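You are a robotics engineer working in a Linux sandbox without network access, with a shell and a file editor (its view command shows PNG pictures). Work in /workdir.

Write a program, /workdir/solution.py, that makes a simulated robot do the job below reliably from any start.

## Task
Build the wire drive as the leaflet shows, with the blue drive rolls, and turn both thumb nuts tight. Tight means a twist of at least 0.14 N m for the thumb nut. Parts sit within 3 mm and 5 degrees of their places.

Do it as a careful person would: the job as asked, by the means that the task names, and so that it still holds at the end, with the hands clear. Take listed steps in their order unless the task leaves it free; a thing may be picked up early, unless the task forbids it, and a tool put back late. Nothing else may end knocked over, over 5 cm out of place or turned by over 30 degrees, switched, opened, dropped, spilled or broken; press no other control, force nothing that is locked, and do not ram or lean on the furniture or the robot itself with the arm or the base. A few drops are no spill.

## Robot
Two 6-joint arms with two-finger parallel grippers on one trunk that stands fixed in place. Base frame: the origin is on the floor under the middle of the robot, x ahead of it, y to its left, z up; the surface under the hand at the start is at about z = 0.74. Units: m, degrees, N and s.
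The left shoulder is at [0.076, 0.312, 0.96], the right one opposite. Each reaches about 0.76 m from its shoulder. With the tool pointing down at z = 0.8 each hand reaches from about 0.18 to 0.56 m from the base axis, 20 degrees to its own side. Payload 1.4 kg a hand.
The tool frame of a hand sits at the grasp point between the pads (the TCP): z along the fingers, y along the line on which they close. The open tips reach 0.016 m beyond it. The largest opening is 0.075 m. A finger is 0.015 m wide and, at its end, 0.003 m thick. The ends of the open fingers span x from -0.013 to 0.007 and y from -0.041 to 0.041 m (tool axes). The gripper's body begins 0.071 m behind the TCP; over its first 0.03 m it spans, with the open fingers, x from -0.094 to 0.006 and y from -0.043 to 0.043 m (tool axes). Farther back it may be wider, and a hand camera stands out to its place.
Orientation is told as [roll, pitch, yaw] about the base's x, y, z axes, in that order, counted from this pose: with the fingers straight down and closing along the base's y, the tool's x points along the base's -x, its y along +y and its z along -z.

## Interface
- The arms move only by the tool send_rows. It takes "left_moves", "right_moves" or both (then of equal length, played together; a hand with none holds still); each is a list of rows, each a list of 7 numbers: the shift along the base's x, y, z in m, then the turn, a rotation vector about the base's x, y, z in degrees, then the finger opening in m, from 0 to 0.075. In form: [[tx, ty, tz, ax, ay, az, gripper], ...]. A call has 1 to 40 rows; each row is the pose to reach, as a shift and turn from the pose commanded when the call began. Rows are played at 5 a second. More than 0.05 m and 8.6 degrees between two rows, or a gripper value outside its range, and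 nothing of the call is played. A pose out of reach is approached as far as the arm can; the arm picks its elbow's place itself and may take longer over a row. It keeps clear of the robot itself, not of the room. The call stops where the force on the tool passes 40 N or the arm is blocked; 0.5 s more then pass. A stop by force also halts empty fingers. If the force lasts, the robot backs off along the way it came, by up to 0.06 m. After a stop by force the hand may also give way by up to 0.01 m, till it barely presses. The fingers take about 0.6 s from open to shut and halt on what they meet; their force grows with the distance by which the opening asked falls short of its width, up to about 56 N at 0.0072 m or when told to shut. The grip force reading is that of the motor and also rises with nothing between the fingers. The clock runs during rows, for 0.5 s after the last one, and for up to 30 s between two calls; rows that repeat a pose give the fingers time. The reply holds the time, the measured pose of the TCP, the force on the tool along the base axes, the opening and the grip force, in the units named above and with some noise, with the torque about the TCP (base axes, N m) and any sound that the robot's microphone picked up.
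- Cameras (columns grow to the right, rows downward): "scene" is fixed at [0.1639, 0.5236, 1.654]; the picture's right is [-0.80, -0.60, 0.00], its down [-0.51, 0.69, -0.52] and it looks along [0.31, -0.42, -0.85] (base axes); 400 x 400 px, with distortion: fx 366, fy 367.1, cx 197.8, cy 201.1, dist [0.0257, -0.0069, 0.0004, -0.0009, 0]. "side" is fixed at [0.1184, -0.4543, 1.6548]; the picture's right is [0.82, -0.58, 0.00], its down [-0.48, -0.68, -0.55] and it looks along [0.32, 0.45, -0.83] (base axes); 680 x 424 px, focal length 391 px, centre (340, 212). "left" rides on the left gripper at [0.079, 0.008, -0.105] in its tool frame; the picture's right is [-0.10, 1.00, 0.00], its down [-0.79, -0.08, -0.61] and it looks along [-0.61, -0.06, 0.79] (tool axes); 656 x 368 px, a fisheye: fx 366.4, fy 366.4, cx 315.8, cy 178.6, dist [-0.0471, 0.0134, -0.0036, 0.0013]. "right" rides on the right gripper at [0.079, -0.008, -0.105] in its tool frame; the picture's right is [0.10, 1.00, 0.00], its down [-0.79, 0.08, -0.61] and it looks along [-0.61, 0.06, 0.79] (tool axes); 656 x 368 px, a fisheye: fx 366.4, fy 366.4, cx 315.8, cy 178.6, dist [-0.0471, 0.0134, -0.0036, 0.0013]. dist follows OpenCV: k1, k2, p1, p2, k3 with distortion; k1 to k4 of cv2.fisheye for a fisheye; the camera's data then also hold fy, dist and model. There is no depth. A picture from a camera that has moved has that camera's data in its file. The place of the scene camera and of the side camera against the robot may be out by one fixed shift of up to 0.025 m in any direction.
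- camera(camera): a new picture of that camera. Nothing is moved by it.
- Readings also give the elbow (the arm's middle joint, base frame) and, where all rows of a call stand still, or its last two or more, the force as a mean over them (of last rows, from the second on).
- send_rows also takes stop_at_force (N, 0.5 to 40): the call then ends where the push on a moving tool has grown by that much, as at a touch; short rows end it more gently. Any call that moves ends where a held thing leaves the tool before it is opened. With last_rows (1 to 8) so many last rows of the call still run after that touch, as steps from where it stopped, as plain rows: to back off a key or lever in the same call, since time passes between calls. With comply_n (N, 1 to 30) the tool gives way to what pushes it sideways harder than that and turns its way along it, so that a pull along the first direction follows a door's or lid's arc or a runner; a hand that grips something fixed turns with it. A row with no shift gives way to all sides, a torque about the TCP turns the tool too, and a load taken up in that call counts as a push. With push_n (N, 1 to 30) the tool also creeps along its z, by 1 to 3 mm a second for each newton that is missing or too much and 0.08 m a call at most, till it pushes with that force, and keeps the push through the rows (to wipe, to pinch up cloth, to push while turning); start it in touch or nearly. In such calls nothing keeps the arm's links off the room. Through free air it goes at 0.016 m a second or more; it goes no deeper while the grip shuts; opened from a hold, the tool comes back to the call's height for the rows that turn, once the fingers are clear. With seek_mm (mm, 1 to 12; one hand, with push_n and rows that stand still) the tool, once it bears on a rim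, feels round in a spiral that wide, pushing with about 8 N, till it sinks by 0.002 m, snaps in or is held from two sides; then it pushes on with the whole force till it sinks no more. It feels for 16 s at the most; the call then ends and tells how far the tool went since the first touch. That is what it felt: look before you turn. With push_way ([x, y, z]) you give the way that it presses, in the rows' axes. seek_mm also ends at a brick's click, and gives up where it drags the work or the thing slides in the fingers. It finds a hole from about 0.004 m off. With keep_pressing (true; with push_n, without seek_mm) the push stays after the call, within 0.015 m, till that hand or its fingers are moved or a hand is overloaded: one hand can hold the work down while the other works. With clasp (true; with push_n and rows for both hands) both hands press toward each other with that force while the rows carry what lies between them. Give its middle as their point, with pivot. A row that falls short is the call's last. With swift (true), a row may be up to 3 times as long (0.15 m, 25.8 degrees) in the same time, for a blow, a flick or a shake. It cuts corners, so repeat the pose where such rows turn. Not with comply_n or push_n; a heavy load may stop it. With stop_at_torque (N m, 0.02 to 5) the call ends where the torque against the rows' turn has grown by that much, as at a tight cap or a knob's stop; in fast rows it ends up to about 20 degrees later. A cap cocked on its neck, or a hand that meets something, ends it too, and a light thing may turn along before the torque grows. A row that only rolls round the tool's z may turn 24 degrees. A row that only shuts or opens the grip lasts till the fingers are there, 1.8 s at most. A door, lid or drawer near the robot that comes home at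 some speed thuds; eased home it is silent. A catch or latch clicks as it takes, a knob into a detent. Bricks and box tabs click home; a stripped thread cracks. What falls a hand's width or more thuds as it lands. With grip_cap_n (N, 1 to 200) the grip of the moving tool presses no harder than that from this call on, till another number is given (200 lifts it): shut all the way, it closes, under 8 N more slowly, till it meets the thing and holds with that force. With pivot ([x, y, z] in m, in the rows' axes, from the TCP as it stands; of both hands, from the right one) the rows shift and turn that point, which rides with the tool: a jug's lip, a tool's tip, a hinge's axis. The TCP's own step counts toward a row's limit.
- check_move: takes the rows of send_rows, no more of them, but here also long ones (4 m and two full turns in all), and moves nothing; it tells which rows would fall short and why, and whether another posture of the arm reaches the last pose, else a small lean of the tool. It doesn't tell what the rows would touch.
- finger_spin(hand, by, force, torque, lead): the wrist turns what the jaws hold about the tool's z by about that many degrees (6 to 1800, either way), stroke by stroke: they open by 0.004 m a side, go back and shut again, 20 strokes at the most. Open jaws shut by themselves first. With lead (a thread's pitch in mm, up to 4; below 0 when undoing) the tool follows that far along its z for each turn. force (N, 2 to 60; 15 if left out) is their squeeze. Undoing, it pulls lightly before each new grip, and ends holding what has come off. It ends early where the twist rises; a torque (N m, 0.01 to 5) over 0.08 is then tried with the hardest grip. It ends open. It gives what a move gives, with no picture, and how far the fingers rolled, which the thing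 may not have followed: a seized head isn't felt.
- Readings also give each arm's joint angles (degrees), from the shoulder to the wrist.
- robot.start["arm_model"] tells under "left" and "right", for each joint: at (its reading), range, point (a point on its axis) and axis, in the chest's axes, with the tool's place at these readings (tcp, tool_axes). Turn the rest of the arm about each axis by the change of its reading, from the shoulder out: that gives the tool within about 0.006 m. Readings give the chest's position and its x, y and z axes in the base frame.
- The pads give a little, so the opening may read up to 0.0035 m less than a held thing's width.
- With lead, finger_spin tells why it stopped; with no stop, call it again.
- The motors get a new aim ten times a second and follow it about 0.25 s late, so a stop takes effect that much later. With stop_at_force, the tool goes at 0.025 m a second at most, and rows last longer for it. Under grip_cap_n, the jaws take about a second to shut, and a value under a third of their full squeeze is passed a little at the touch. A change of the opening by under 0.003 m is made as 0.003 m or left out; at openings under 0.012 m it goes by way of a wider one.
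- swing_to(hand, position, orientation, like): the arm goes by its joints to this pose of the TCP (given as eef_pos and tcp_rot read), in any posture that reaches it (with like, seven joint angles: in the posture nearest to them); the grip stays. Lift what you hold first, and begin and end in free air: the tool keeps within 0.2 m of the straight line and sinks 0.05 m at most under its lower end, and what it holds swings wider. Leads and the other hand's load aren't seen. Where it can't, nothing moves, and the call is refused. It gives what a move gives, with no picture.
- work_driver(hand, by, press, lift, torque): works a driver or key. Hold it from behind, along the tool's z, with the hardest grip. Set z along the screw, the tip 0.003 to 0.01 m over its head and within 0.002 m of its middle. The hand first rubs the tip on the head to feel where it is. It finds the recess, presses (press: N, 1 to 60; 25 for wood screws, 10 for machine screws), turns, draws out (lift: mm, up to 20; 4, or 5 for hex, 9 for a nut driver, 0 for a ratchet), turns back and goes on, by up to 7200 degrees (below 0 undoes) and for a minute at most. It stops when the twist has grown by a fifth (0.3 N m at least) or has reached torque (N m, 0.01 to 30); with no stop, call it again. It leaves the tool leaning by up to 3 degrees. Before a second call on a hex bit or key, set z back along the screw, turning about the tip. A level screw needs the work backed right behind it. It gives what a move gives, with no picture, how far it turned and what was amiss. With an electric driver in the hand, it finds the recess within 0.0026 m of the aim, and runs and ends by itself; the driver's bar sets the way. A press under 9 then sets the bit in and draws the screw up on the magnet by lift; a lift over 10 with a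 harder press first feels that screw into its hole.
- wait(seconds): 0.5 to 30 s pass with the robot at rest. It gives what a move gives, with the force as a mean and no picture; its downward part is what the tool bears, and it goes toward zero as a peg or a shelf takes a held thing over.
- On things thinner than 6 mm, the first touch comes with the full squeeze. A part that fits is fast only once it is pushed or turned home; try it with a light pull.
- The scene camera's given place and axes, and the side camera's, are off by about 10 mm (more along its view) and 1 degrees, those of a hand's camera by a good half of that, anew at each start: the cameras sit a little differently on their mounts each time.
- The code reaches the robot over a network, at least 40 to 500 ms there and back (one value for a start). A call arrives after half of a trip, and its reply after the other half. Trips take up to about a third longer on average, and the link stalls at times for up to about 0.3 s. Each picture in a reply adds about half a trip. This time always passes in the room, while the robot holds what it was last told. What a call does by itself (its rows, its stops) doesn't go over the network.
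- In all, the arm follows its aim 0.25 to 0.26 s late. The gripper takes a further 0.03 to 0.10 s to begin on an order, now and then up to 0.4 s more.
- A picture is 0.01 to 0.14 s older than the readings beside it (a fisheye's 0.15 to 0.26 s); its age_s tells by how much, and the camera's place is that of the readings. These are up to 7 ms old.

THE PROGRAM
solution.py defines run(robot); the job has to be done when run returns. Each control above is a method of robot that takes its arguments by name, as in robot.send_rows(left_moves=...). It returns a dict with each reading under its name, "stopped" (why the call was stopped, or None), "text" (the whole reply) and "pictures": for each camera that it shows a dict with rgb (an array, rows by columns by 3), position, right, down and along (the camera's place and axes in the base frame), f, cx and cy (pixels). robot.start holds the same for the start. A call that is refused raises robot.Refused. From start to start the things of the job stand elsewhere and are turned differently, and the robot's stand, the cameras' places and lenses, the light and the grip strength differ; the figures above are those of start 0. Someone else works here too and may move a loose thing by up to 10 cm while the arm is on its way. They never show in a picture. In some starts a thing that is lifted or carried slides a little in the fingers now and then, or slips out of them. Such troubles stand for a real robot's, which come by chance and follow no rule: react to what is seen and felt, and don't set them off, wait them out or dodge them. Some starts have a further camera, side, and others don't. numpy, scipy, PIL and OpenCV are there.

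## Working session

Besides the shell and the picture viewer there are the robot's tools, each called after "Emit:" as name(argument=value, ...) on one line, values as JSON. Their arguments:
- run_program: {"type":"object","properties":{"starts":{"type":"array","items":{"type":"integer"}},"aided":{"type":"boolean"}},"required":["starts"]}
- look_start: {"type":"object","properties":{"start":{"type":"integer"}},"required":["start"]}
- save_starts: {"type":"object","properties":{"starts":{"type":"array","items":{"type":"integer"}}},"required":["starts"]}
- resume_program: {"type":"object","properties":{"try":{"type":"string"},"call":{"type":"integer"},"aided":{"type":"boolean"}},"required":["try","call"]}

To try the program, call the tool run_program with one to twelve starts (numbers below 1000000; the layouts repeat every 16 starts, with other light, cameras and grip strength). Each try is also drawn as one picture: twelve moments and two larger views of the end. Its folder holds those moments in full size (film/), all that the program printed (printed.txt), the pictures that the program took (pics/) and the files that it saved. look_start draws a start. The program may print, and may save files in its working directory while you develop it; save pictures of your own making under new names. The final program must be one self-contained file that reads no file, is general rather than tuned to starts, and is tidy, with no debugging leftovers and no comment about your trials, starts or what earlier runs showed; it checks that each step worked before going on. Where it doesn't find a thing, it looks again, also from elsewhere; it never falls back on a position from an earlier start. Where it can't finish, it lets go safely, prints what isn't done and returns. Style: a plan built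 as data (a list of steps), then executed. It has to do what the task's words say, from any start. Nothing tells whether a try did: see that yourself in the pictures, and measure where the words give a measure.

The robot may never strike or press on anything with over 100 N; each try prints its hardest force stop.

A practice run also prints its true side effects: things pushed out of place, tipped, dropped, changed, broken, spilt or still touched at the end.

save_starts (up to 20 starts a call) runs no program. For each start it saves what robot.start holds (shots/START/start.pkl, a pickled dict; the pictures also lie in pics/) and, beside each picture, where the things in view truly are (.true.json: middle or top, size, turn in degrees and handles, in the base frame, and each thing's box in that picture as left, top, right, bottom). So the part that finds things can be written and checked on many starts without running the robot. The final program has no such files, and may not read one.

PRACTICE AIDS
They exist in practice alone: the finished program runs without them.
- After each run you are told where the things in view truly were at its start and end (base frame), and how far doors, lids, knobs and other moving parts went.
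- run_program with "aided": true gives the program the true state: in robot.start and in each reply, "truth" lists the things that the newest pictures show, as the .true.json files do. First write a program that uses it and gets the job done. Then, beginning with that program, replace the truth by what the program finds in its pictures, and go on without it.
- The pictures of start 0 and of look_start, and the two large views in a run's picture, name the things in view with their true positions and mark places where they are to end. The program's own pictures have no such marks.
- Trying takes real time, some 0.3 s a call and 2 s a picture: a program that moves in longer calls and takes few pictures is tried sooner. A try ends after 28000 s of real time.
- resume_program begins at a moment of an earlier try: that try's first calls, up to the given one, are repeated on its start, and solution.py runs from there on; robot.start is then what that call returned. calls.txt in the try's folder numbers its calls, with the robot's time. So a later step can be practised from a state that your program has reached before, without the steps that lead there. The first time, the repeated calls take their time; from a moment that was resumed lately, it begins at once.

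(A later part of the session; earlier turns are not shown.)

```bash
cd /workdir; cat src/k_plan.py; cat src/l_job.py
```

```text
# ---------------------------------------------------------------- the plan, in the leaflet's order

class Seat:
    """Where a part sits on the plate, and how high over that it first meets its pin or pocket.

    A part with a swing goes on turned by that many degrees and is then swung shut. A tensioner locks an arm.
    """

    def __init__(self, kind, place, entry, swing=0.0, locks=None):
        self.kind, self.place, self.entry, self.swing, self.locks = kind, place, entry, swing, locks


SEATS = {
    "small gear": Seat(SMALL_GEAR, shift(*SMALL_PIN, 0), 14.5),
    "left large gear": Seat(LARGE_GEAR, shift(*STUDS[0], 0), 28.1),
    "right large gear": Seat(LARGE_GEAR, shift(*STUDS[1], 0), 28.1),
    "left blue roll": Seat(BLUE_ROLL, shift(*STUDS[0], 8.3), 11.7),
    "right blue roll": Seat(BLUE_ROLL, shift(*STUDS[1], 8.3), 11.7),
    "left thumb nut": Seat(NUT, shift(*STUDS[0], 20.3), 7.8),
    "right thumb nut": Seat(NUT, shift(*STUDS[1], 20.3), 7.8),
    "middle guide": Seat(MIDDLE_GUIDE, shift(*MIDDLE_POCKET, -6.5), 6.5),
    "inlet guide": Seat(INLET_GUIDE, shift(*INLET_POCKET, -6.5), 6.5),
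    "left pressure arm": Seat(LEFT_ARM, shift(*ARM_PINS[0], 0), 28.9, swing=-5.0),
    "right pressure arm": Seat(RIGHT_ARM, shift(*ARM_PINS[1], 0), 28.9, swing=5.0),
    "left tensioner": Seat(TENSIONER, shift(*SIDE_PINS[0], 0), 21.0, locks="left pressure arm"),
    "right tensioner": Seat(TENSIONER, shift(*SIDE_PINS[1], 0), 21.0, locks="right pressure arm"),
}


class Step:
    """One of the job's actions, done with the part of this label."""

    def __init__(self, action, label):
        seat = SEATS[label]
        self.action, self.label = action, label
        self.kind, self.seat, self.entry, self.swing, self.locks = seat.kind, seat.place, seat.entry, seat.swing, seat.locks


PLAN = [
    Step("fit", "small gear"),
    Step("fit", "left large gear"),
    Step("fit", "right large gear"),
    Step("fit", "left blue roll"),
    Step("fit", "right blue roll"),
    Step("start", "left thumb nut"),
    Step("tighten", "left thumb nut"),
    Step("start", "right thumb nut"),
    Step("tighten", "right thumb nut"),
    Step("fit", "middle guide"),
    Step("fit", "inlet guide"),
    Step("fit", "left pressure arm"),
    Step("fit", "right pressure arm"),
    Step("fit", "left tensioner"),
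    Step("fit", "right tensioner"),
    Step("review", "left pressure arm"),
    Step("review", "left tensioner"),
    Step("review", "right pressure arm"),
    Step("review", "right tensioner"),
]


# ---------------------------------------------------------------- doing the job

PITCH = 1.25
TRIES = 10
# The search for a pin or pocket, outward and sideways: to and fro, once round, and back to the middle.
SWEEP = [(out, 0) for out in np.r_[-3:4.1:0.7, 3:-2.1:-1]]
SWEEP += [(-2.5 * math.cos(a), 2.5 * math.sin(a)) for a in np.arange(13) * 0.6] + [(0, 1.2)] + [(0, 0)] * 5


def zigzag(count, size=1.3):
    return np.r_[size * (-1.0) ** np.arange(count - 4), 0.9, -0.7, 0, 0]


def offset(goal, place):
    """Shifts (mm) and turns (degrees) of the place against the goal."""
    return untwist(inv(goal) @ place) / DEGREES


class Load:
    """A thing in the fingers: held is its pose in the tool as last seen, expected where the pads should have it."""

    def __init__(self, thing, grip, held):
        self.thing, self.grip, self.kind = thing, grip, thing.kind
        x, y, _ = (held @ grip.frame)[1, :3]
        closing = math.degrees(math.atan2(-x, y))
        self.contact = grip.frame @ turn("z", 90 * round(closing / 90) if grip.flat else closing)
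        now = held @ self.contact
        squared = pose(now[:3, 3] * (1, 0, 1), rot(cross(now[:3, 1], np.array([0, 1.0, 0]))) @ now[:3, :3])
        self.held = self.expected = squared @ inv(self.contact)

    def firmness(self, slack=1.0):
        """How well the pads fix the thing; slack widens it for sliding and pivoting between them."""
        axes = self.contact[:3, :3].T
        change = np.block([[axes, axes @ cross(self.contact[:3, 3], np.eye(3))], [np.zeros((3, 3)), axes]])
        return change.T @ belief((1.2 * slack, 0.4, 1.2 * slack), (0.6, 0.8 * slack, 0.3 if self.grip.flat else 5)) @ change

    def slides(self):
        """Poses in the tool to which the thing may have slid."""
        moves = [shift(x, 0, z) for x in (-4, 0, 4) for z in (0, -4, -8)] + [turn("y", a) for a in (-20, -10, 10, 20)]
        return [self.held @ self.contact @ move @ inv(self.contact) for move in moves]


class Job:
    """Carries out the steps of the plan; plate is the plate's place as the working hand last saw it."""

    def __init__(self, robot):
        self.bench = Bench([Arm(robot, side, robot.start) for side in ("left", "right")])
        self.scout = Scout(self.bench)
        self.arm, self.plate = self.bench.arms[0], None

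    @property
    def load(self):
        return self.arm.load

    # ---- taking and letting go

    def spot(self, view, thing, reach):
        """Takes the thing's place from the picture, searching within reach pixels if it isn't just where it was."""
        kind, others = thing.kind, self.bench.solids(thing)
        found = fit([view], kind.shape, thing.place, thing.doubt(1.5, 2), others)
        if reach > 20 or found.score < 0.35:
            yaws = np.arange(4) * kind.period / 4 if kind.round and kind.period else (0,)
            wider = search(view, kind.shape, [thing.place @ turn("z", a) for a in yaws], reach, thing.doubt(6, 8), others)
            found = max(found, wider, key=lambda f: f.gain)
        LOG("spot", view, found, thing, reach)
        if found.score < 0.22:
            thing.lost = True
            raise Trouble("the %s is not where it was seen" % kind.name)
        thing.place = found.place if thing.fallen else upright(found.place)

    def take(self, way, from_mat=True):
        bench, arm, thing, grip, planned, opening = self.bench, way.arm, way.thing, way.grip, way.thing.place, way.grip.width + way.gap

        def grasp(rise=0.0):
            place = thing.place @ turn("z", heading(inv(thing.place) @ planned) * thing.kind.round)
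            return arm.drawn_in(raised(place @ grip.tool, rise, grip.slanted))

        (lowest, highest), cloud = thing.kind.levels(planned), arm.cloud(opening)
        rises = max(highest + 16, lowest + 36) - apply(planned @ grip.tool, cloud)[:, 2].min() + np.arange(0, 41, 10)
        self.arm, above = arm, next((rise for rise in rises if bench.room(apply(grasp(rise), cloud), thing) > 9), rises[0])
        descent = (above - 3, *[(above + 12) / 2] * grip.slanted, 12, 0)
        thing.failures.append((arm, grasp()))
        bench.travel(arm, grasp(above), opening=opening)
        view = arm.look()
        if from_mat:
            self.scout.confirm(view, thing)
        self.spot(view, thing, 30)
        if from_mat and cost_of(bench, arm, grasp(), opening, thing, grip.slanted) == math.inf:
            raise Trouble("the %s needs another grip" % thing.kind.name)
        thing.shaken = True
        arm.settle(*map(grasp, descent))
        for _ in range(4):
            self.spot(arm.look(), thing, 16)
            miss = offset(grasp(), arm.tool)[:3]
            LOG("at grasp", miss)
            if np.all(np.abs(miss) < (2.0, 2.3, 1.7)):
                break
            if miss[2] < -6:
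                arm.settle(arm.drawn_in(raised(arm.aim, above - 5, grip.slanted)), grasp(above - 3), *map(grasp, descent))
            else:
                arm.settle(grasp(5), pose(0.5 * (arm.aim - arm.tool)[:3, 3]) @ grasp())
        arm.grip(0, grip_cap_n=200)
        LOG("closed", arm.opening, grip.width)
        if not -4 < arm.opening - grip.width < 2:
            thing.lost = True
            self.let_go(grip, way.gap)
            raise Trouble("the fingers did not get the %s" % thing.kind.name)
        arm.load, thing.failures = Load(thing, grip, inv(arm.tool) @ thing.place), []
        bench.loose.remove(thing)
        if grip.slanted:
            self.back_out()

    def back_out(self):
        """Draws the held thing out along the fingers if there is more room that way than straight up."""
        arm, cloud = self.arm, self.arm.cloud(self.arm.opening, self.load)
        up, back = (self.bench.room(np.vstack([apply(raised(arm.aim, rise, slanted), cloud) for rise in (8, 16, 25, 35, 50)]))
                    for slanted in (False, True))
        if up < min(back, 2):
            arm.go(arm.drawn_in(raised(arm.aim, 25, True)), step=5)

    def let_go(self, grip, gap):
        arm, self.arm.load = self.arm, None
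        arm.play([arm.tool] * 3)
        arm.grip(grip.width + gap)
        arm.go(*(arm.drawn_in(raised(arm.aim, rise, grip.slanted)) for rise in (15, 38)), step=8)

    def held_place(self):
        if self.arm.opening < self.load.grip.width - 5:
            raise Trouble("the %s slipped from the fingers" % self.load.kind.name)
        return self.arm.tool @ self.load.held

    def tool_for(self, place, rise=0.0):
        return self.arm.drawn_in(shift(z=rise) @ place @ inv(self.load.held))

    def locate(self, view, covers=()):
        """Takes the plate's place from the picture. If that is far from the one expected, the arm's errors are fitted anew."""
        bench = self.bench
        others = bench.assembly()[1:] + list(covers)
        found = fit([view], PLATE, bench.plate, belief(1.5, 0.3), others)
        self.plate = found.place
        if found.score < 0.42:
            wider = plate_in(view, bench.plate, others)
            LOG("locate", found.score, wider.score, wider.length, offset(bench.plate, wider.place))
            if wider.score > max(1.3 * found.score, 0.33) and wider.length > 300:
                seen = inv(view.frame) @ wider.place
                bench.add_sight(view, wider)
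                self.plate = view.arm.placed(view).frame @ seen

    def sight(self):
        """Looks where the held thing sits in the fingers, and where the plate lies from here."""
        self.held_place()
        view, load, shape = self.arm.look(), self.load, self.load.kind.shape
        self.locate(view, [(shape, view.tool @ load.held)])
        others = self.bench.assembly(self.plate)
        held = fit([view], shape, view.tool @ load.held, load.firmness(), others, view.tool @ load.expected)
        slid = max((fit([view], shape, view.tool @ start, load.firmness(4), others) for start in load.slides()), key=lambda f: f.gain)
        LOG("sight", view, held, slid, self)
        if slid.score > max(1.3 * held.score, 0.3):
            held, load.expected = slid, inv(view.tool) @ slid.place
        load.held = inv(view.tool) @ held.place
        LOG("plate", view, self)
        return view

    def height_over(self, goal):
        """Looks how high the held thing is over this pose on the plate; infinite if it is beside it.

        A picture hardly tells distance, so most of what the thing seems to be too near or too far is taken back.
        """
        eye, place = self.sight().frame[:3, 3], self.held_place()
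        way, miss = unit(place[:3, 3] - eye), (place - self.plate @ goal)[:3, 3]
        height = miss[2] - way[2] * (miss[:2] @ way[:2]) / (way[:2] @ way[:2] + 0.3)
        LOG("height", height, miss)
        return height if norm(miss[:2]) < 6 else math.inf

    def lower(self, goal, force, wiggle=0.0):
        """Lowers the held thing to the goal and presses it down."""
        count = math.ceil(max(offset(goal, self.held_place())[2], 5) / 2.5)
        start, end = pose(((self.arm.tool - self.arm.aim)[:3, 3]) * (0, 0, 1)) @ self.arm.aim, self.tool_for(goal)
        tools = [between(start, end, (k + 1) / count) for k in range(count)]
        tools += [self.tool_for(goal @ turn("z", wiggle * a)) for a in (0, 0) + (0.5, 1, 0.3, -0.3, -1, -0.5) * bool(wiggle) + (0,) * 6]
        self.arm.play(tools, zigzag(len(tools)), presses=np.minimum(np.arange(len(tools)) / 3 + 0.5, force))
        LOG("lower", offset(goal, self.held_place()))

    def set_down(self, place, gap):
        """Sets the held thing on the mat. If it leans, it drops onto its foot or its side."""
        bench, thing, grip = self.bench, self.load.thing, self.load.grip
        bench.travel(self.arm, self.tool_for(place, 30))
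        self.sight()
        self.arm.settle(self.tool_for(place, 8), step=6, free=True)
        self.lower(place, 1.3)
        thing.lost = lean(place) > 1
        thing.place = self.held_place() if thing.lost else pose((*self.held_place()[:2, 3], place[2, 3]), upright(self.held_place()))
        bench.loose.append(thing)
        self.let_go(grip, gap)

    def fetch(self, step):
        """Takes up a part for this step, first of all one that has dropped on the plate. Returns the pose in which it is to go on."""
        bench = self.bench
        for relay in (True, False, False, False, False):
            self.scout.find_lost(step.kind)
            seat = bench.plate @ step.seat @ turn("z", step.swing)
            things = [thing for thing in bench.loose if thing.kind is step.kind and not thing.lost]
            strays = [thing for thing in things if thing.middle[2] > bench.plate[2, 3]]
            way = best_way(bench, strays, seat, relay) or best_way(bench, things, seat, relay)
            if way is None:
                for thing in things:
                    thing.lost = True
                break
            LOG("way", step.label, way)
            self.take(way)
            end = way.end @ turn("z", heading(way.grip.tool @ self.load.held) * step.kind.round)
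            if way.final:
                return inv(bench.plate) @ end
            self.set_down(end, way.gap)
        raise Trouble("no arm can bring the %s" % step.label)

    # ---- putting parts on

    def feel(self, goal, entry, aim):
        """Lands the thing near its pin or pocket and slides it about, pressing ever harder. Returns where it ends."""
        frame, flat = turn("z", bearing(self.arm, goal[:3, 3]))[:3, :3], self.load.kind.flat

        def tool(spot, up, k=0):
            wiggle = np.radians([1.5 * math.sin(0.85 * k), 1.5 * math.sin(0.6 * k), 2.5 * math.sin(1.3 * k)]) * flat
            return self.tool_for(pose(frame @ (*(aim + spot), entry + up)) @ goal @ pose(axes=rot(wiggle)))

        self.arm.settle(tool(SWEEP[0], 4), step=6)
        LOG("felt from", frame.T @ (self.held_place() - goal)[:3, 3])
        tools = [tool(SWEEP[0], up) for up in (2, 0, -1)] + [tool(spot, -1, k * any(spot)) for k, spot in enumerate(SWEEP)]
        presses = np.interp(range(len(tools)), (1, 3, 19, 33), (0, 1, 1.1, 4.5 if flat else 2.2))
        self.arm.play(tools, zigzag(len(tools)), presses=presses)
        LOG("felt to", aim[1], entry, frame.T @ (self.held_place() - goal)[:3, 3])
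        return (frame.T @ (self.held_place() - goal)[:3, 3])[:2]

    def landings(self, step, goal):
        """Lands the held thing on its pin or pocket again and again, aiming against the way it drifts."""
        bench, clear = self.bench, max(step.entry, STUD_TOP - goal[2, 3] if step.kind is BLUE_ROLL else 0)
        bench.travel(self.arm, self.tool_for(bench.plate @ goal, clear + 16))
        self.sight()
        drift = np.zeros(2)
        for aside in (0, 0, 0, -1, 1, 0, -2, 2):
            self.arm.settle(self.tool_for(self.plate @ goal, clear + 8), step=6, free=True)
            self.sight()
            end = self.feel(self.plate @ goal, step.entry, (0, aside) - drift)
            drift = np.clip(drift + 0.4 * (end - (0, aside)), -2.5, 2.5)
            yield

    def push_home(self, step, goal):
        """Presses the held thing down to its seat, swings it shut and lets it go."""
        self.lower(self.plate @ goal, 1.6)
        seat = goal if step.kind.round else step.seat @ turn("z", -step.swing / 8)
        if step.swing:
            self.lower(self.plate @ seat, 0.7)
        for force in (2.5, 4.0, 0):
            height = self.height_over(seat)
            if not (force and 1.8 < height < math.inf):
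                break
            self.lower(self.plate @ seat, force, 9.0 if step.kind.round else 2.0)
        if height > step.entry - 2.8:
            raise Trouble("the %s did not go down" % step.label)
        self.bench.fitted[step.label] = Thing(step.kind, seat)
        self.let_go(self.load.grip, PLACING_GAP)

    def inspect(self, step, view):
        """Measures the fitted part in the picture. Returns its pose on the plate."""
        bench, thing = self.bench, self.bench.fitted[step.label]
        self.locate(view)
        seat = self.plate @ pose(step.seat[:3, 3], thing.place)
        yaws = np.arange(3) * step.kind.period / 3 if step.kind.round else (0, -8, 8, 3 * step.swing, 5 * step.swing)
        starts = [seat @ turn("z", a) for a in sorted(set(yaws))] + [seat @ shift(z=z) for z in (3.5, 7, 11)]
        found = max((fit([view], step.kind.shape, start, belief((0.7, 0.7, 3), (1, 1, 5)), bench.assembly(self.plate, thing)) for start in starts),
                    key=lambda f: f.score)
        LOG("inspect", view, found, step, self)
        if found.score < 0.22:
            self.unfit(step, seat).lost = True
            raise Trouble("the %s is not on the plate" % step.label)
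        return inv(self.plate) @ found.place

    def unfit(self, step, place):
        """Counts a fitted part among the loose ones again."""
        thing = self.bench.fitted.pop(step.label)
        thing.place, thing.shaken = upright(place), True
        self.bench.loose.append(thing)
        return thing

    def check(self, step, view=None):
        """Looks whether the part sits right, and seats it again if not. It is less strict after a second look."""
        for allowed in (2.0 if view is None else 2.8, 2.4, 2.8, 2.8):
            place, view = self.inspect(step, view or self.arm.look()), None
            miss = offset(step.seat, place)
            yaw = 0.0 if step.kind.round else miss[5] + step.swing / 6
            if abs(miss[2]) < allowed and abs(yaw) < allowed * (1.0 if step.swing else 1.4):
                self.bench.fitted[step.label].place = step.seat @ turn("z", heading(place))
                return
            thing = self.unfit(step, self.plate @ place)
            options = holds(self.bench, thing, thing.place, PLACING_GAP)
            if not options:
                break
            self.take(Way(*options[0], TIGHT_GAP, thing, thing.place), from_mat=False)
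            self.sight()
            self.push_home(step, step.seat @ turn("z", heading(inv(self.plate) @ self.held_place())))
        raise Trouble("the %s does not sit right" % step.label)

    def fit(self, step):
        if step.label not in self.bench.fitted:
            if step.locks:
                self.review(Step("review", step.locks))
            goal = self.fetch(step)
            if not any(self.height_over(goal) < step.entry - 3 for _ in self.landings(step, goal)):
                raise Trouble("the %s did not go in" % step.label)
            self.push_home(step, goal)
        self.check(step)

    def review(self, step):
        """Goes back to a part that can swivel, since later work may have turned it."""
        bench = self.bench
        if step.label not in bench.fitted:
            self.fit(step)
        elif view := self.scout.close_look(bench.fitted[step.label], bench.plate @ step.seat):
            self.check(step, view)

    # ---- the thumb nuts

    def start(self, step):
        """Turns the nut onto its stud till a light pull doesn't lift it off."""
        goal = self.fetch(step) @ turn("z", START_TURN)
        yaws = np.r_[np.linspace(0, -2 * START_TURN, 11), np.full(9, -2 * START_TURN)]
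        presses = np.r_[np.full(12, 2.2), 1, 0, -1, -2, np.full(4, -2.8)]
        for _ in self.landings(step, goal):
            self.arm.play([self.tool_for(self.plate @ goal @ turn("z", a), step.entry) for a in yaws], zigzag(len(yaws)), presses=presses)
            if self.height_over(goal) < step.entry + 3:
                self.bench.fitted[step.label] = Thing(NUT, shift(z=step.entry) @ step.seat)
                self.let_go(self.load.grip, TIGHT_GAP)
                return
        raise Trouble("the thread did not take the %s" % step.label)

    def tighten(self, step):
        if step.label not in self.bench.fitted:
            self.start(step)
        bench = self.bench
        wrench = min((Wrench(arm, bench.plate @ step.seat, tilt) for arm in bench.arms for tilt in (16, 24)), key=lambda w: w.cost)
        self.arm = wrench.arm
        bench.travel(self.arm, wrench.at(0, 38), opening=wrench.opening)
        height = offset(step.seat, self.inspect(step, self.arm.look()))[2]
        wrench.centre = (self.plate @ step.seat)[:3, 3]
        self.arm.settle(wrench.at(0, 26), wrench.at(0, -1), step=4)
        tight = wrench.run_down(height / PITCH * 360)
        self.let_go(wrench.grip, TIGHT_GAP)
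        height = offset(step.seat, self.inspect(step, self.arm.look()))[2]
        if not tight or height > 2.2:
            raise Trouble("the %s is not tight yet" % step.label)
        bench.fitted[step.label].place = step.seat

    # ---- the whole job

    def recover(self):
        """After trouble: sets down what the hand holds, or notes that it is gone."""
        bench, arm, load = self.bench, self.arm, self.load
        if load is not None and arm.opening > load.grip.width - 5:
            load.thing.place = self.held_place()
            way = easiest(Righting(load.kind).puts(bench, load.thing, [(0, arm, load.grip)]))
            if way is None:
                raise Trouble("there is no room to set down the %s" % load.kind.name)
            self.set_down(way.end @ turn("z", heading(load.grip.tool @ load.held) * load.kind.round), way.gap)
        elif load is not None:
            load.thing.place, load.thing.lost, arm.load = upright(arm.tool @ load.held), True, None
            bench.loose.append(load.thing)

    def carry_out(self, step):
        for _ in range(TRIES):
            try:
                self.recover()
                return getattr(self, step.action)(step)
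            except Trouble as trouble:
                print("%s %s: %s" % (step.action, step.label, trouble))
        raise Trouble("gave up after %d tries" % TRIES)

    def withdraw(self):
        """Lets go of whatever is held and takes both hands away."""
        for action in [self.recover] + [functools.partial(self.bench.move, arm, arm.home) for arm in self.bench.arms]:
            try:
                action()
            except Trouble as trouble:
                print("While clearing the hands: %s" % trouble)


class Wrench:
    """Turns a thumb nut stroke by stroke. At a tilt of 16 degrees the wrist stays over the stud; more tilt reaches farther."""

    def __init__(self, arm, seat, tilt):
        self.arm, self.centre, self.grip = arm, seat[:3, 3], Grip(NUT, 0, tilt, NUT.floors[0])
        self.facing, self.opening = bearing(arm, self.centre), self.grip.width + TIGHT_GAP
        self.sweep = max((a for a in range(0, 81, 5) if all(strain(arm, self.at(b, 0)) < 0.7 for b in (0, -a, a))), default=0)
        self.cost = effort(arm, self.at(0, 0)) + tilt / 2.5 - self.sweep / 10

    def at(self, yaw, height):
        return pose(self.centre + (0, 0, height), turn("z", self.facing + yaw)) @ self.grip.tool

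    @property
    def yaw(self):
        return heading(self.arm.tool @ inv(self.at(0, 0)))

    def stroke(self, end, size, height, **options):
        yaws = np.linspace(self.yaw, end, math.ceil(abs(end - self.yaw) / size) + 1)[1:]
        return self.arm.play([self.arm.aim] + [self.at(a, height) for a in (*yaws, end, end, end)], (1.5, -1.1, 0), **options)

    def turn_back(self, end):
        self.arm.play([self.arm.tool] * 2)
        if not self.stroke(end, 18, -1, opening=self.opening, swift=True):
            raise Trouble("the open fingers were stopped at the nut")

    def run_down(self, left):
        """Turns the nut on with a light grip, slowly over the last of the degrees left. Tells whether it got tight."""
        while left > -700:
            self.turn_back(self.sweep)
            far = left > 500
            free = self.stroke(-self.sweep, 16 if far else 7.5, -2, opening=0, grip_cap_n=24, stop_at_torque=0.15, swift=far)
            left -= max(self.sweep - self.yaw, 20)
            LOG("stroke", left, self.yaw, free, self.arm.opening, self.arm.moment, self.arm.tool[:3, 3] - self.at(self.yaw, 0)[:3, 3])
            if (not free or left < -300) and left < 700 and self.pull_tight():
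                return True
        return False

    def pull_tight(self):
        """Turns on with the full grip till the wrist lags behind and its torque is well over what is asked."""
        arm, held_up = self.arm, 0
        self.turn_back(min(self.sweep, 30))
        arm.grip(0, grip_cap_n=200)
        for yaw in np.arange(self.yaw - 3, -min(self.sweep, 40), -2.5):
            if not arm.play([self.at(yaw, -2)] * 2) or arm.opening < self.grip.width - 4:
                break
            LOG("tight", self.yaw - yaw, arm.moment)
            lag, torque = self.yaw - yaw, arm.moment[2]
            held_up += lag > 3.0 and torque > 0.38
            if held_up == 5 or lag > 3.6 and torque > 0.52:
                return True
        return False


def run(robot):
    job, left = Job(robot), list(PLAN)
    try:
        job.scout.take_stock(robot.start["pictures"])
        while left:
            job.carry_out(left[0])
            LOG("done", left[0], job)
            left.pop(0)
    except (Trouble, robot.Refused) as trouble:
        print("Stopped: %s" % trouble)
    job.withdraw()
    print("Not done: " + ", ".join("%s %s" % (step.action, step.label) for step in left) if left else "The wire drive is built.")
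```

```bash
cd /workdir; cat src/g_find.py; cat src/h_bench.py
```

```text
# ---------------------------------------------------------------- finding things on the green mat

SURE, LIKELY, FAINT = 0.45, 0.32, 0.17


def tints(view):
    """Per pixel, against the mat: the logarithms of red / green, of blue / green and of the brightness."""
    logs = np.log(cv2.GaussianBlur(view.rgb.astype(np.float32), (0, 0), 0.7) + 4)
    raw = np.dstack([logs[..., 0] - logs[..., 1], logs[..., 2] - logs[..., 1], logs[..., 1]])
    sample = raw[::3, ::3].reshape(-1, 3)
    green = -(sample[:, 0] + sample[:, 1]) / 2
    sample = sample[(green > 0.13) & (green < 0.33) & (sample[:, 0] < -0.02) & (sample[:, 1] < -0.08) & (sample[:, 2] > 3.6)]
    return raw - np.float32(np.median(sample, axis=0) if len(sample) > 200 else (-0.2, -0.25, 4.6))


def plate_guesses(views, count=3):
    """Likely places of the plate, best first: a grey rectangle with mat all round. It may lie the other way round."""
    cell = 4.0
    xs, ys = np.arange(60, 900, cell), np.arange(-760, 760, cell)
    grid = np.dstack([*np.meshgrid(xs, ys), np.full((len(ys), len(xs)), TABLE_HEIGHT - TABLE)])
    grey, mat, seen = np.zeros((3,) + grid.shape[:2], np.float32)
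    for view in views:
        u, v, light = cv2.split(tints(view))
        pixels = view.project(grid).astype(np.float32)
        free = view.inside(pixels) & (apply(inv(view.frame), grid)[..., 2] > 50)
        for shape, place in view.covers:
            free[free] = ~shape.hides(apply(inv(place), view.frame[:3, 3]), apply(inv(place), grid[free]), 1.0)
        free &= cv2.remap(light, pixels, None, cv2.INTER_LINEAR) > -0.6
        for total, mask in ((grey, (np.hypot(u - 0.3, v - 0.13) < 0.16) & (light < 0.85)), (mat, np.hypot(u, v) < 0.12)):
            total += free * cv2.remap(mask.astype(np.float32), pixels, None, cv2.INTER_LINEAR)
        seen += free
    grey, mat = (2 * grey - seen) / (seen + 0.2), (mat - 0.7 * grey) / (seen + 0.2)
    x, y = np.meshgrid(*[np.arange(-40, 41) * cell] * 2)
    yaws, scores = np.arange(-180, 0, 5), []
    for a in np.radians(yaws):
        out = np.maximum(np.abs(x * math.cos(a) + y * math.sin(a)) - 88, np.abs(y * math.cos(a) - x * math.sin(a)) - 60)
        inner, rim = np.float32(out < 0), np.float32((out > 0) & (out < 30))
        scores.append(cv2.filter2D(grey, -1, inner / inner.sum()) + cv2.filter2D(mat, -1, rim / rim.sum()))
    best, guesses = np.max(scores, axis=0), []
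    for _ in range(count):
        row, column = np.unravel_index(best.argmax(), best.shape)
        guesses.append(pose(grid[row, column], turn("z", yaws[np.argmax([s[row, column] for s in scores])])))
        best[norm(grid - grid[row, column], axis=2) < 100] = -9
    return guesses


def colours(view, solids):
    """The colour of every second pixel; HIDDEN where the hand or one of the solids shows."""
    u, v, light = cv2.split(np.ascontiguousarray(tints(view)[::2, ::2]))
    grey, gold = np.hypot(u - 0.28, v - 0.1) < 0.2, (v < -0.4) & (u > 0.1)
    tests = {MAT: (np.hypot(u, v) < 0.12) & (light > -1.1), BLUE: (v > 0.36) & (u < 0.2), GREEN: (u < -0.25) & (v < -0.1),
             RED: (u > 0.85), YELLOW: gold & (light > 0.1), BRASS: gold, STEEL: grey & (light > -0.55), BLACK: grey | (light < -1.1)}
    labels = np.select(list(tests.values()), list(tests), OTHER).astype(np.uint8)
    pixels = np.dstack(np.meshgrid(*(np.arange(1, n, 4) for n in view.size)))
    hidden = np.zeros(pixels.shape[:2], bool)
    for shape, place in list(view.covers) + list(solids):
        hidden |= silhouette(view, shape, place, pixels, 2.0)
    labels[cv2.resize(hidden.astype(np.uint8), labels.shape[::-1], interpolation=cv2.INTER_NEAREST) > 0] = HIDDEN
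    return labels


def silhouette(view, shape, place, pixels, grow=0.0):
    back = inv(place)
    eye = apply(back, view.frame[:3, 3])
    return shape.hides(eye, eye + 2000 * view.rays(pixels.reshape(-1, 2)) @ back[:3, :3].T, grow).reshape(pixels.shape[:-1])


class Survey:
    """What several pictures show of the table round the plate, leaving out the solids that are known."""

    CELL = 4.0

    def __init__(self, views, plate, solids):
        self.views, self.plate, self.solids = views, plate, solids
        self.labels = [colours(view, solids) for view in views]
        self.cells = np.dstack(np.meshgrid(np.arange(-580, 581, self.CELL), np.arange(-368, 421, self.CELL)))

    def shares(self, height):
        """Per colour and cell at this height, the weight of the pictures that show that colour there."""
        points = apply(self.plate, np.dstack([self.cells, np.full(self.cells.shape[:2], TABLE + height)]))
        total = np.zeros((HIDDEN,) + points.shape[:2], np.float32)
        for view, labels in zip(self.views, self.labels):
            seen = apply(inv(view.frame), points)
            found = cv2.remap(labels, (view.pixels(seen) / 2).astype(np.float32), None, cv2.INTER_NEAREST, borderValue=HIDDEN)
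            weight = np.where(seen[..., 2] > 0, (300 / norm(seen, axis=2)) ** 3, 0)
            total += (found == np.arange(HIDDEN)[:, None, None]) * weight.astype(np.float32)
        return total

    def leaflet(self):
        """Its foot is a straight edge of its own length at which the mat ends."""
        shares = self.shares(0)
        mat = (np.minimum(4 * shares[MAT], shares.sum(0)) * 2 - shares.sum(0)) / (shares.sum(0) + 0.03)
        x, y = np.meshgrid(*[np.arange(-64, 65) * self.CELL] * 2)
        yaws, scores = np.arange(-30, 31, 2), []
        for a in np.radians(yaws):
            side, back = np.abs(x * math.cos(a) + y * math.sin(a)) - 210, y * math.cos(a) - x * math.sin(a)
            paper = np.float32((side < 0) & (back > 0) & (back < 40))
            rim = np.float32((side < 30) & (back > -24) & (back < 40)) - paper
            scores.append(cv2.filter2D(mat, -1, rim / rim.sum() - paper / paper.sum()) * (self.cells[..., 1] > 70))
        k, row, column = np.unravel_index(np.argmax(scores), np.shape(scores))
        guess = self.plate @ shift(*self.cells[row, column], TABLE) @ turn("z", yaws[k])
        return upright(fit(self.views, LEAFLET, guess, belief((15, 8, 1), (0.2, 0.2, 2)), self.solids, sigmas=(5, 3, 2)).place)

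    def bare(self):
        """Points near the plate that have mat, or loose things on it, all round them."""
        shares = self.shares(0)
        mat = np.uint8(shares[MAT] > 0.5 * shares.sum(0))
        mat = cv2.erode(cv2.dilate(mat, np.ones((21, 21), np.uint8)), np.ones((43, 43), np.uint8), borderValue=0)
        cells = self.cells[2::10, ::10][mat[2::10, ::10] > 0]
        return apply(self.plate, [(*cell, TABLE) for cell in cells if norm(cell) < 370] or np.zeros((0, 3)))

    def spots(self, shares, colours):
        """Places on the table where a patch of these colours stands out, the plainest first."""
        share = shares[list(colours)].sum(0) / (shares.sum(0) + 0.03)
        around = cv2.GaussianBlur(shares[MAT] / (shares.sum(0) + 0.03), (0, 0), 10)
        peak = cv2.GaussianBlur(share, (0, 0), 1.8) - cv2.GaussianBlur(share, (0, 0), 8)
        tops = (peak >= cv2.dilate(peak, np.ones((11, 11), np.uint8))) & (peak > 0.1) & (around > 0.2)
        return [apply(self.plate, (*cell, TABLE)) for cell in self.cells[tops][np.argsort(-peak[tops])]]

    def shown(self, k, points):
        """The share of the points that picture k shows."""
        seen = apply(inv(self.views[k].frame), points)
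        pixels = self.views[k].pixels(seen)
        free = self.views[k].inside(pixels) & (seen[:, 2] > 0)
        free[free] = self.labels[k][tuple((pixels[free, ::-1] / 2).astype(int).T)] != HIDDEN
        return free.mean()

    def best_views(self, point, count):
        def worth(k):
            eye = self.views[k].frame[:3, 3]
            around = point + 25 * np.array(list(itertools.product((-1, 0, 1), (-1, 0, 1), (0, 1))))
            return self.shown(k, around) ** 3 * max(eye[2] - point[2], 1) ** 0.5 / norm(eye - point) ** 2.5

        order = sorted(range(len(self.views)), key=worth, reverse=True)[:count]
        return [k for k in order if worth(k) > 0.2 * worth(order[0])]

    def match(self, kind, point, poses):
        """Those of the poses, slid about near the point, whose silhouettes cover the most of the kind's colours."""
        slides = np.dstack(np.meshgrid(*[np.arange(-32, 33, 2.0)] * 2))
        middle = point + (0, 0, kind.shape.centre[2])
        places = [pose(point) @ p for p in poses]
        totals, areas = np.zeros((len(poses),) + slides.shape[:2]), np.zeros(len(poses))
        for k in self.best_views(point, 3):
            view, worth = self.views[k], kind.worth[self.labels[k]]
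            centre = view.project(middle)
            scale = view.focal[0] / norm(view.frame[:3, 3] - middle)
            r = int(kind.shape.radius * scale * 0.62) + 3
            moves = (view.project(middle + np.dstack([slides, 0 * slides[..., 0]])) - centre) / 2
            reach = int(np.abs(moves).max()) + 2
            patch = cv2.getRectSubPix(np.pad(worth, 1), (2 * (r + reach) + 1,) * 2, tuple(centre / 2 + 1))
            pixels = centre + 2.0 * np.dstack(np.meshgrid(*[np.arange(-r, r + 1)] * 2))
            for n, place in enumerate(places):
                inner = silhouette(view, kind.shape, place, pixels).astype(np.float32)
                rim = cv2.dilate(inner, np.ones((5, 5), np.uint8)) - inner
                answer = cv2.matchTemplate(patch, inner, cv2.TM_CCORR) - 0.5 * cv2.matchTemplate(np.maximum(patch, 0), rim, cv2.TM_CCORR)
                totals[n] += cv2.remap(answer, (moves + reach).astype(np.float32), None, cv2.INTER_LINEAR)
                areas[n] += inner.sum()
        tops = totals.reshape(len(poses), -1)
        return [(tops[n].max() / max(areas[n], 1), tops[n].max(), shift(*slides.reshape(-1, 2)[tops[n].argmax()]) @ places[n])
                for n in np.argsort(-tops.max(1))]

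    def identify(self, kind, point, down):
        """The thing of this kind, with that direction down, that best explains what shows at the point; or None."""
        matches, things = self.match(kind, point, kind.poses(down)), []
        for fill, cover, place in matches[:4]:
            if fill > 0.2 and cover > 0.8 * matches[0][1]:
                prior = belief((4, 4, 2), (0.5, 0.5, 8) if down == UPRIGHT else (3, 3, 8), place)
                fits = [search(self.views[k], kind.shape, [place], 5, prior, self.solids, 1, (2.5, 1.6, 1))
                        for k in self.best_views(apply(place, kind.shape.centre), 3)]
                fits = sorted(fits, key=lambda f: -f.score * min(1, f.length / 100))[:2]
                if fits:
                    score = np.mean([f.score for f in fits]) + 0.3 * (fill - 0.65) - 0.04 * (down != UPRIGHT)
                    things.append(Thing(kind, fits[0].place, score))
        return max(things, key=lambda thing: thing.score, default=None)

    def best_at(self, kind, point, shaken):
        """The same over all the ways in which it can rest, if it has been shaken."""
        things = filter(None, [self.identify(kind, point, down) for down in (UPRIGHT, *FALLS[kind] * shaken)])
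        return max(things, key=lambda thing: thing.score, default=None)

    def things(self, wanted, shaken=()):
        """The most likely places of things of the wanted kinds. The shaken kinds may have fallen over."""
        shares, found = self.shares(8), []
        for kind in (k for k in KINDS if k in wanted):
            for point in self.spots(shares, (YELLOW, BRASS) if kind.colours[0] in (YELLOW, BRASS) else kind.colours[:1])[:10]:
                sure = [t for t in found if t.score > SURE]
                if sum(t.kind is kind for t in sure) < wanted.count(kind) and not any(t.covers(point) for t in sure):
                    found += filter(None, [self.best_at(kind, point, kind in shaken)])
        chosen = []
        for thing in sorted(found, key=lambda t: -t.score):
            room = sum(t.kind is thing.kind for t in chosen) < wanted.count(thing.kind)
            if room and not any(t.covers(thing.middle) or thing.covers(t.middle) for t in chosen):
                chosen.append(thing)
        return chosen


def stray_on(assembly, views, kind):
    """The thing of this kind that best explains what the pictures show on the plate or on its fitted parts."""
    shape, plate = kind.shape, assembly[0][1]
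    slides = np.mgrid[-30:31:2, -30:31:2, 0:25:4].reshape(3, -1, 7).transpose(1, 2, 0) @ plate[:3, :3].T
    worths = [kind.worth[colours(view, ())] for view in views]

    def look_up(table, pixels):
        return cv2.remap(table, pixels.astype(np.float32), None, cv2.INTER_LINEAR)

    def overlap(place):
        return np.mean(np.min([other.distance(apply(inv(where) @ place, shape.skin)) for other, where in assembly], axis=0) < -2)

    def slid(place):
        middle = apply(place, shape.centre)
        total = sum(look_up(slide_scores(view, shape, place, (), 45)[0], (view.project(middle + slides) - view.project(middle)) / 2 + 45)
                    for view in views)
        return total.max(), pose(slides.reshape(-1, 3)[total.argmax()]) @ place

    def thing_from(start):
        found = fit(views, shape, start, belief(5, 12), assembly, sigmas=(3, 2, 1.4, 1))
        fill = np.mean([look_up(worth, view.project(apply(found.place, shape.skin))[None] / 2) for view, worth in zip(views, worths)])
        LOG("stray", found, fill, overlap(found.place))
        return Thing(kind, found.place, found.score * min(1, found.length / 300) + 0.3 * (fill - 0.65) - overlap(found.place))

    starts = [slid(plate @ shift(x, y) @ place) for x in (-60, 0, 60) for y in (-28, 32)
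              for down in (UPRIGHT, *FALLS[kind]) for place in kind.poses(down)]
    starts = [start for _, start in sorted(starts, key=lambda s: (overlap(s[1]) > 0.15, -s[0]))[:24]]
    best = max(map(thing_from, starts), key=lambda thing: thing.score)
    for size in (35, 25, 15):
        turns = [pose(shape.centre) @ turn(axis, a) @ pose(-shape.centre) for axis in "xyz" for a in (-size, size)]
        best = max(best, *(thing_from(best.place @ change) for change in turns), key=lambda thing: thing.score)
    return best


# ---------------------------------------------------------------- what is known of the bench

class Bench:
    """The plate, the loose things and the fitted ones, and the arms' errors as they show against the plate."""

    def __init__(self, arms):
        self.arms = arms
        self.plate = self.leaflet = None
        self.sights, self.loose, self.fitted, self.bare = [], [], {}, []

    @property
    def table(self):
        return self.plate[2, 3] + TABLE

    def assembly(self, plate=None, without=None):
        plate = self.plate if plate is None else plate
        return [(PLATE, plate)] + [(t.kind.shape, plate @ t.place) for t in self.fitted.values() if t is not without]

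    def fixtures(self):
        return [(PLATFORM, np.eye(4))] + ([] if self.leaflet is None else [(LEAFLET, self.leaflet)])

    def solids(self, without=None):
        loose = [(t.kind.shape, t.place) for t in self.loose if t is not without and not t.lost]
        return self.assembly(without=without) + self.fixtures() + loose

    def add_sight(self, view, found):
        """Takes in one more view of the plate, and fits the plate's place and both arms' errors to all of them."""
        weight = inv(inv(found.information + belief(50, 20)) * 2 + inv(belief(0.3, 0.1)))
        self.plate = self.plate if self.sights else upright(found.place)
        self.sights.append((view.arm, view.readings, inv(found.place) @ view.tool, weight))
        state = np.r_[self.plate[:3, 3], heading(self.plate), np.concatenate([arm.errors for arm in self.arms])]
        usual = np.r_[0, 0, TABLE_HEIGHT - TABLE, 0, np.tile(USUAL_ERRORS, len(self.arms))]
        prior = block_diag(np.diag([0, 0, 1.5 ** -2, 0]), *[inv(ERROR_SPREADS @ ERROR_SPREADS.T)] * len(self.arms))
        size = len(USUAL_ERRORS)
        for round_ in range(3):
            left, right = prior.copy(), prior @ (usual - state)
            for arm, readings, seen, weight in self.sights:
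                own = np.r_[0:4, 4 + size * self.arms.index(arm) + np.arange(size)]

                def miss(x):
                    return untwist(seen @ inv(arm.true(readings, x[4:])) @ pose(x[:3], turn("z", x[3])))

                now = miss(state[own])
                slope = np.array([miss(state[own] + 0.01 * e) - now for e in np.eye(4 + size)]).T * 100
                trust = weight / (1 + now @ weight @ now / 40) if round_ else weight
                left[np.ix_(own, own)] += slope.T @ trust @ slope
                right[own] -= slope.T @ trust @ now
            state = state + np.linalg.solve(left, right)
        self.plate = pose(state[:3], turn("z", state[3]))
        for arm, errors in zip(self.arms, state[4:].reshape(-1, size)):
            arm.set_errors(errors)

    def room(self, points, without=None, enough=20.0):
        """The least distance of the points from the table and from all that stands on it or hangs over it."""
        table = min(self.table, math.inf if without is None else without.place[2, 3])
        least = min(enough, points[:, 2].min() - table + 6)
        low, high = points.min(0), points.max(0)
        for shape, place in self.solids(without):
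            centre = apply(place, shape.centre)
            if norm(centre - np.clip(centre, low, high)) < shape.radius + enough:
                near = points[norm(points - centre, axis=1) < shape.radius + enough]
                if len(near):
                    doubt = 12 * (shape is LEAFLET) + 5 * (shape is PLATFORM)
                    distance = shape.distance(apply(inv(place), near)).min()
                    least = min(least, max(distance - doubt, distance / 3 - doubt / 9))
        return least

    def route(self, arm, goal, cloud):
        """The corners of the lowest way up, across and down on which these points of the tool keep clear."""
        routes = []
        for pull, level in itertools.product((0, 90, 180), TABLE_HEIGHT + np.array([62, 100, 116, 145, 185, 235])):
            first, last = (arm.drawn_in(shift(z=max(0, level - apply(end, cloud)[:, 2].min())) @ end) for end in (arm.aim, goal))
            across = arm.way(last, begin=first, step=20)
            middle = across[len(across) // 2]
            corners = [first] + [pose(unit((arm.chain.base - middle[:3, 3]) * (1, 1, 0)) * pull) @ middle] * (pull > 0) + [last]
            tools = [first] + arm.way(*corners[1:], begin=first, step=20)
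            routes.append((min(self.room(apply(tool, cloud)) for tool in tools), corners))
            if routes[-1][0] > 14:
                break
        return max(routes, key=lambda route: route[0])[1]

    def travel(self, arm, goal, opening=None):
        """Sends the other arm home, then takes this one over all that is in the way to the goal."""
        for other in self.arms:
            if other is not arm and norm(other.aim[:3, 3] - other.home[:3, 3]) > 30:
                self.move(other, other.home)
        self.move(arm, goal, opening)
        arm.rest()

    def move(self, arm, goal, opening=None):
        corners = []
        for corner in self.route(arm, goal, arm.cloud(max(arm.opening, opening or 0), arm.load)):
            if min(norm(corner[:3, 3] - end[:3, 3]) for end in (arm.aim, goal)) > 3:
                corners += [corner] * 3
        arm.go(*corners, goal, opening=opening, step=40.0 if arm.load is None else 24.0)
```

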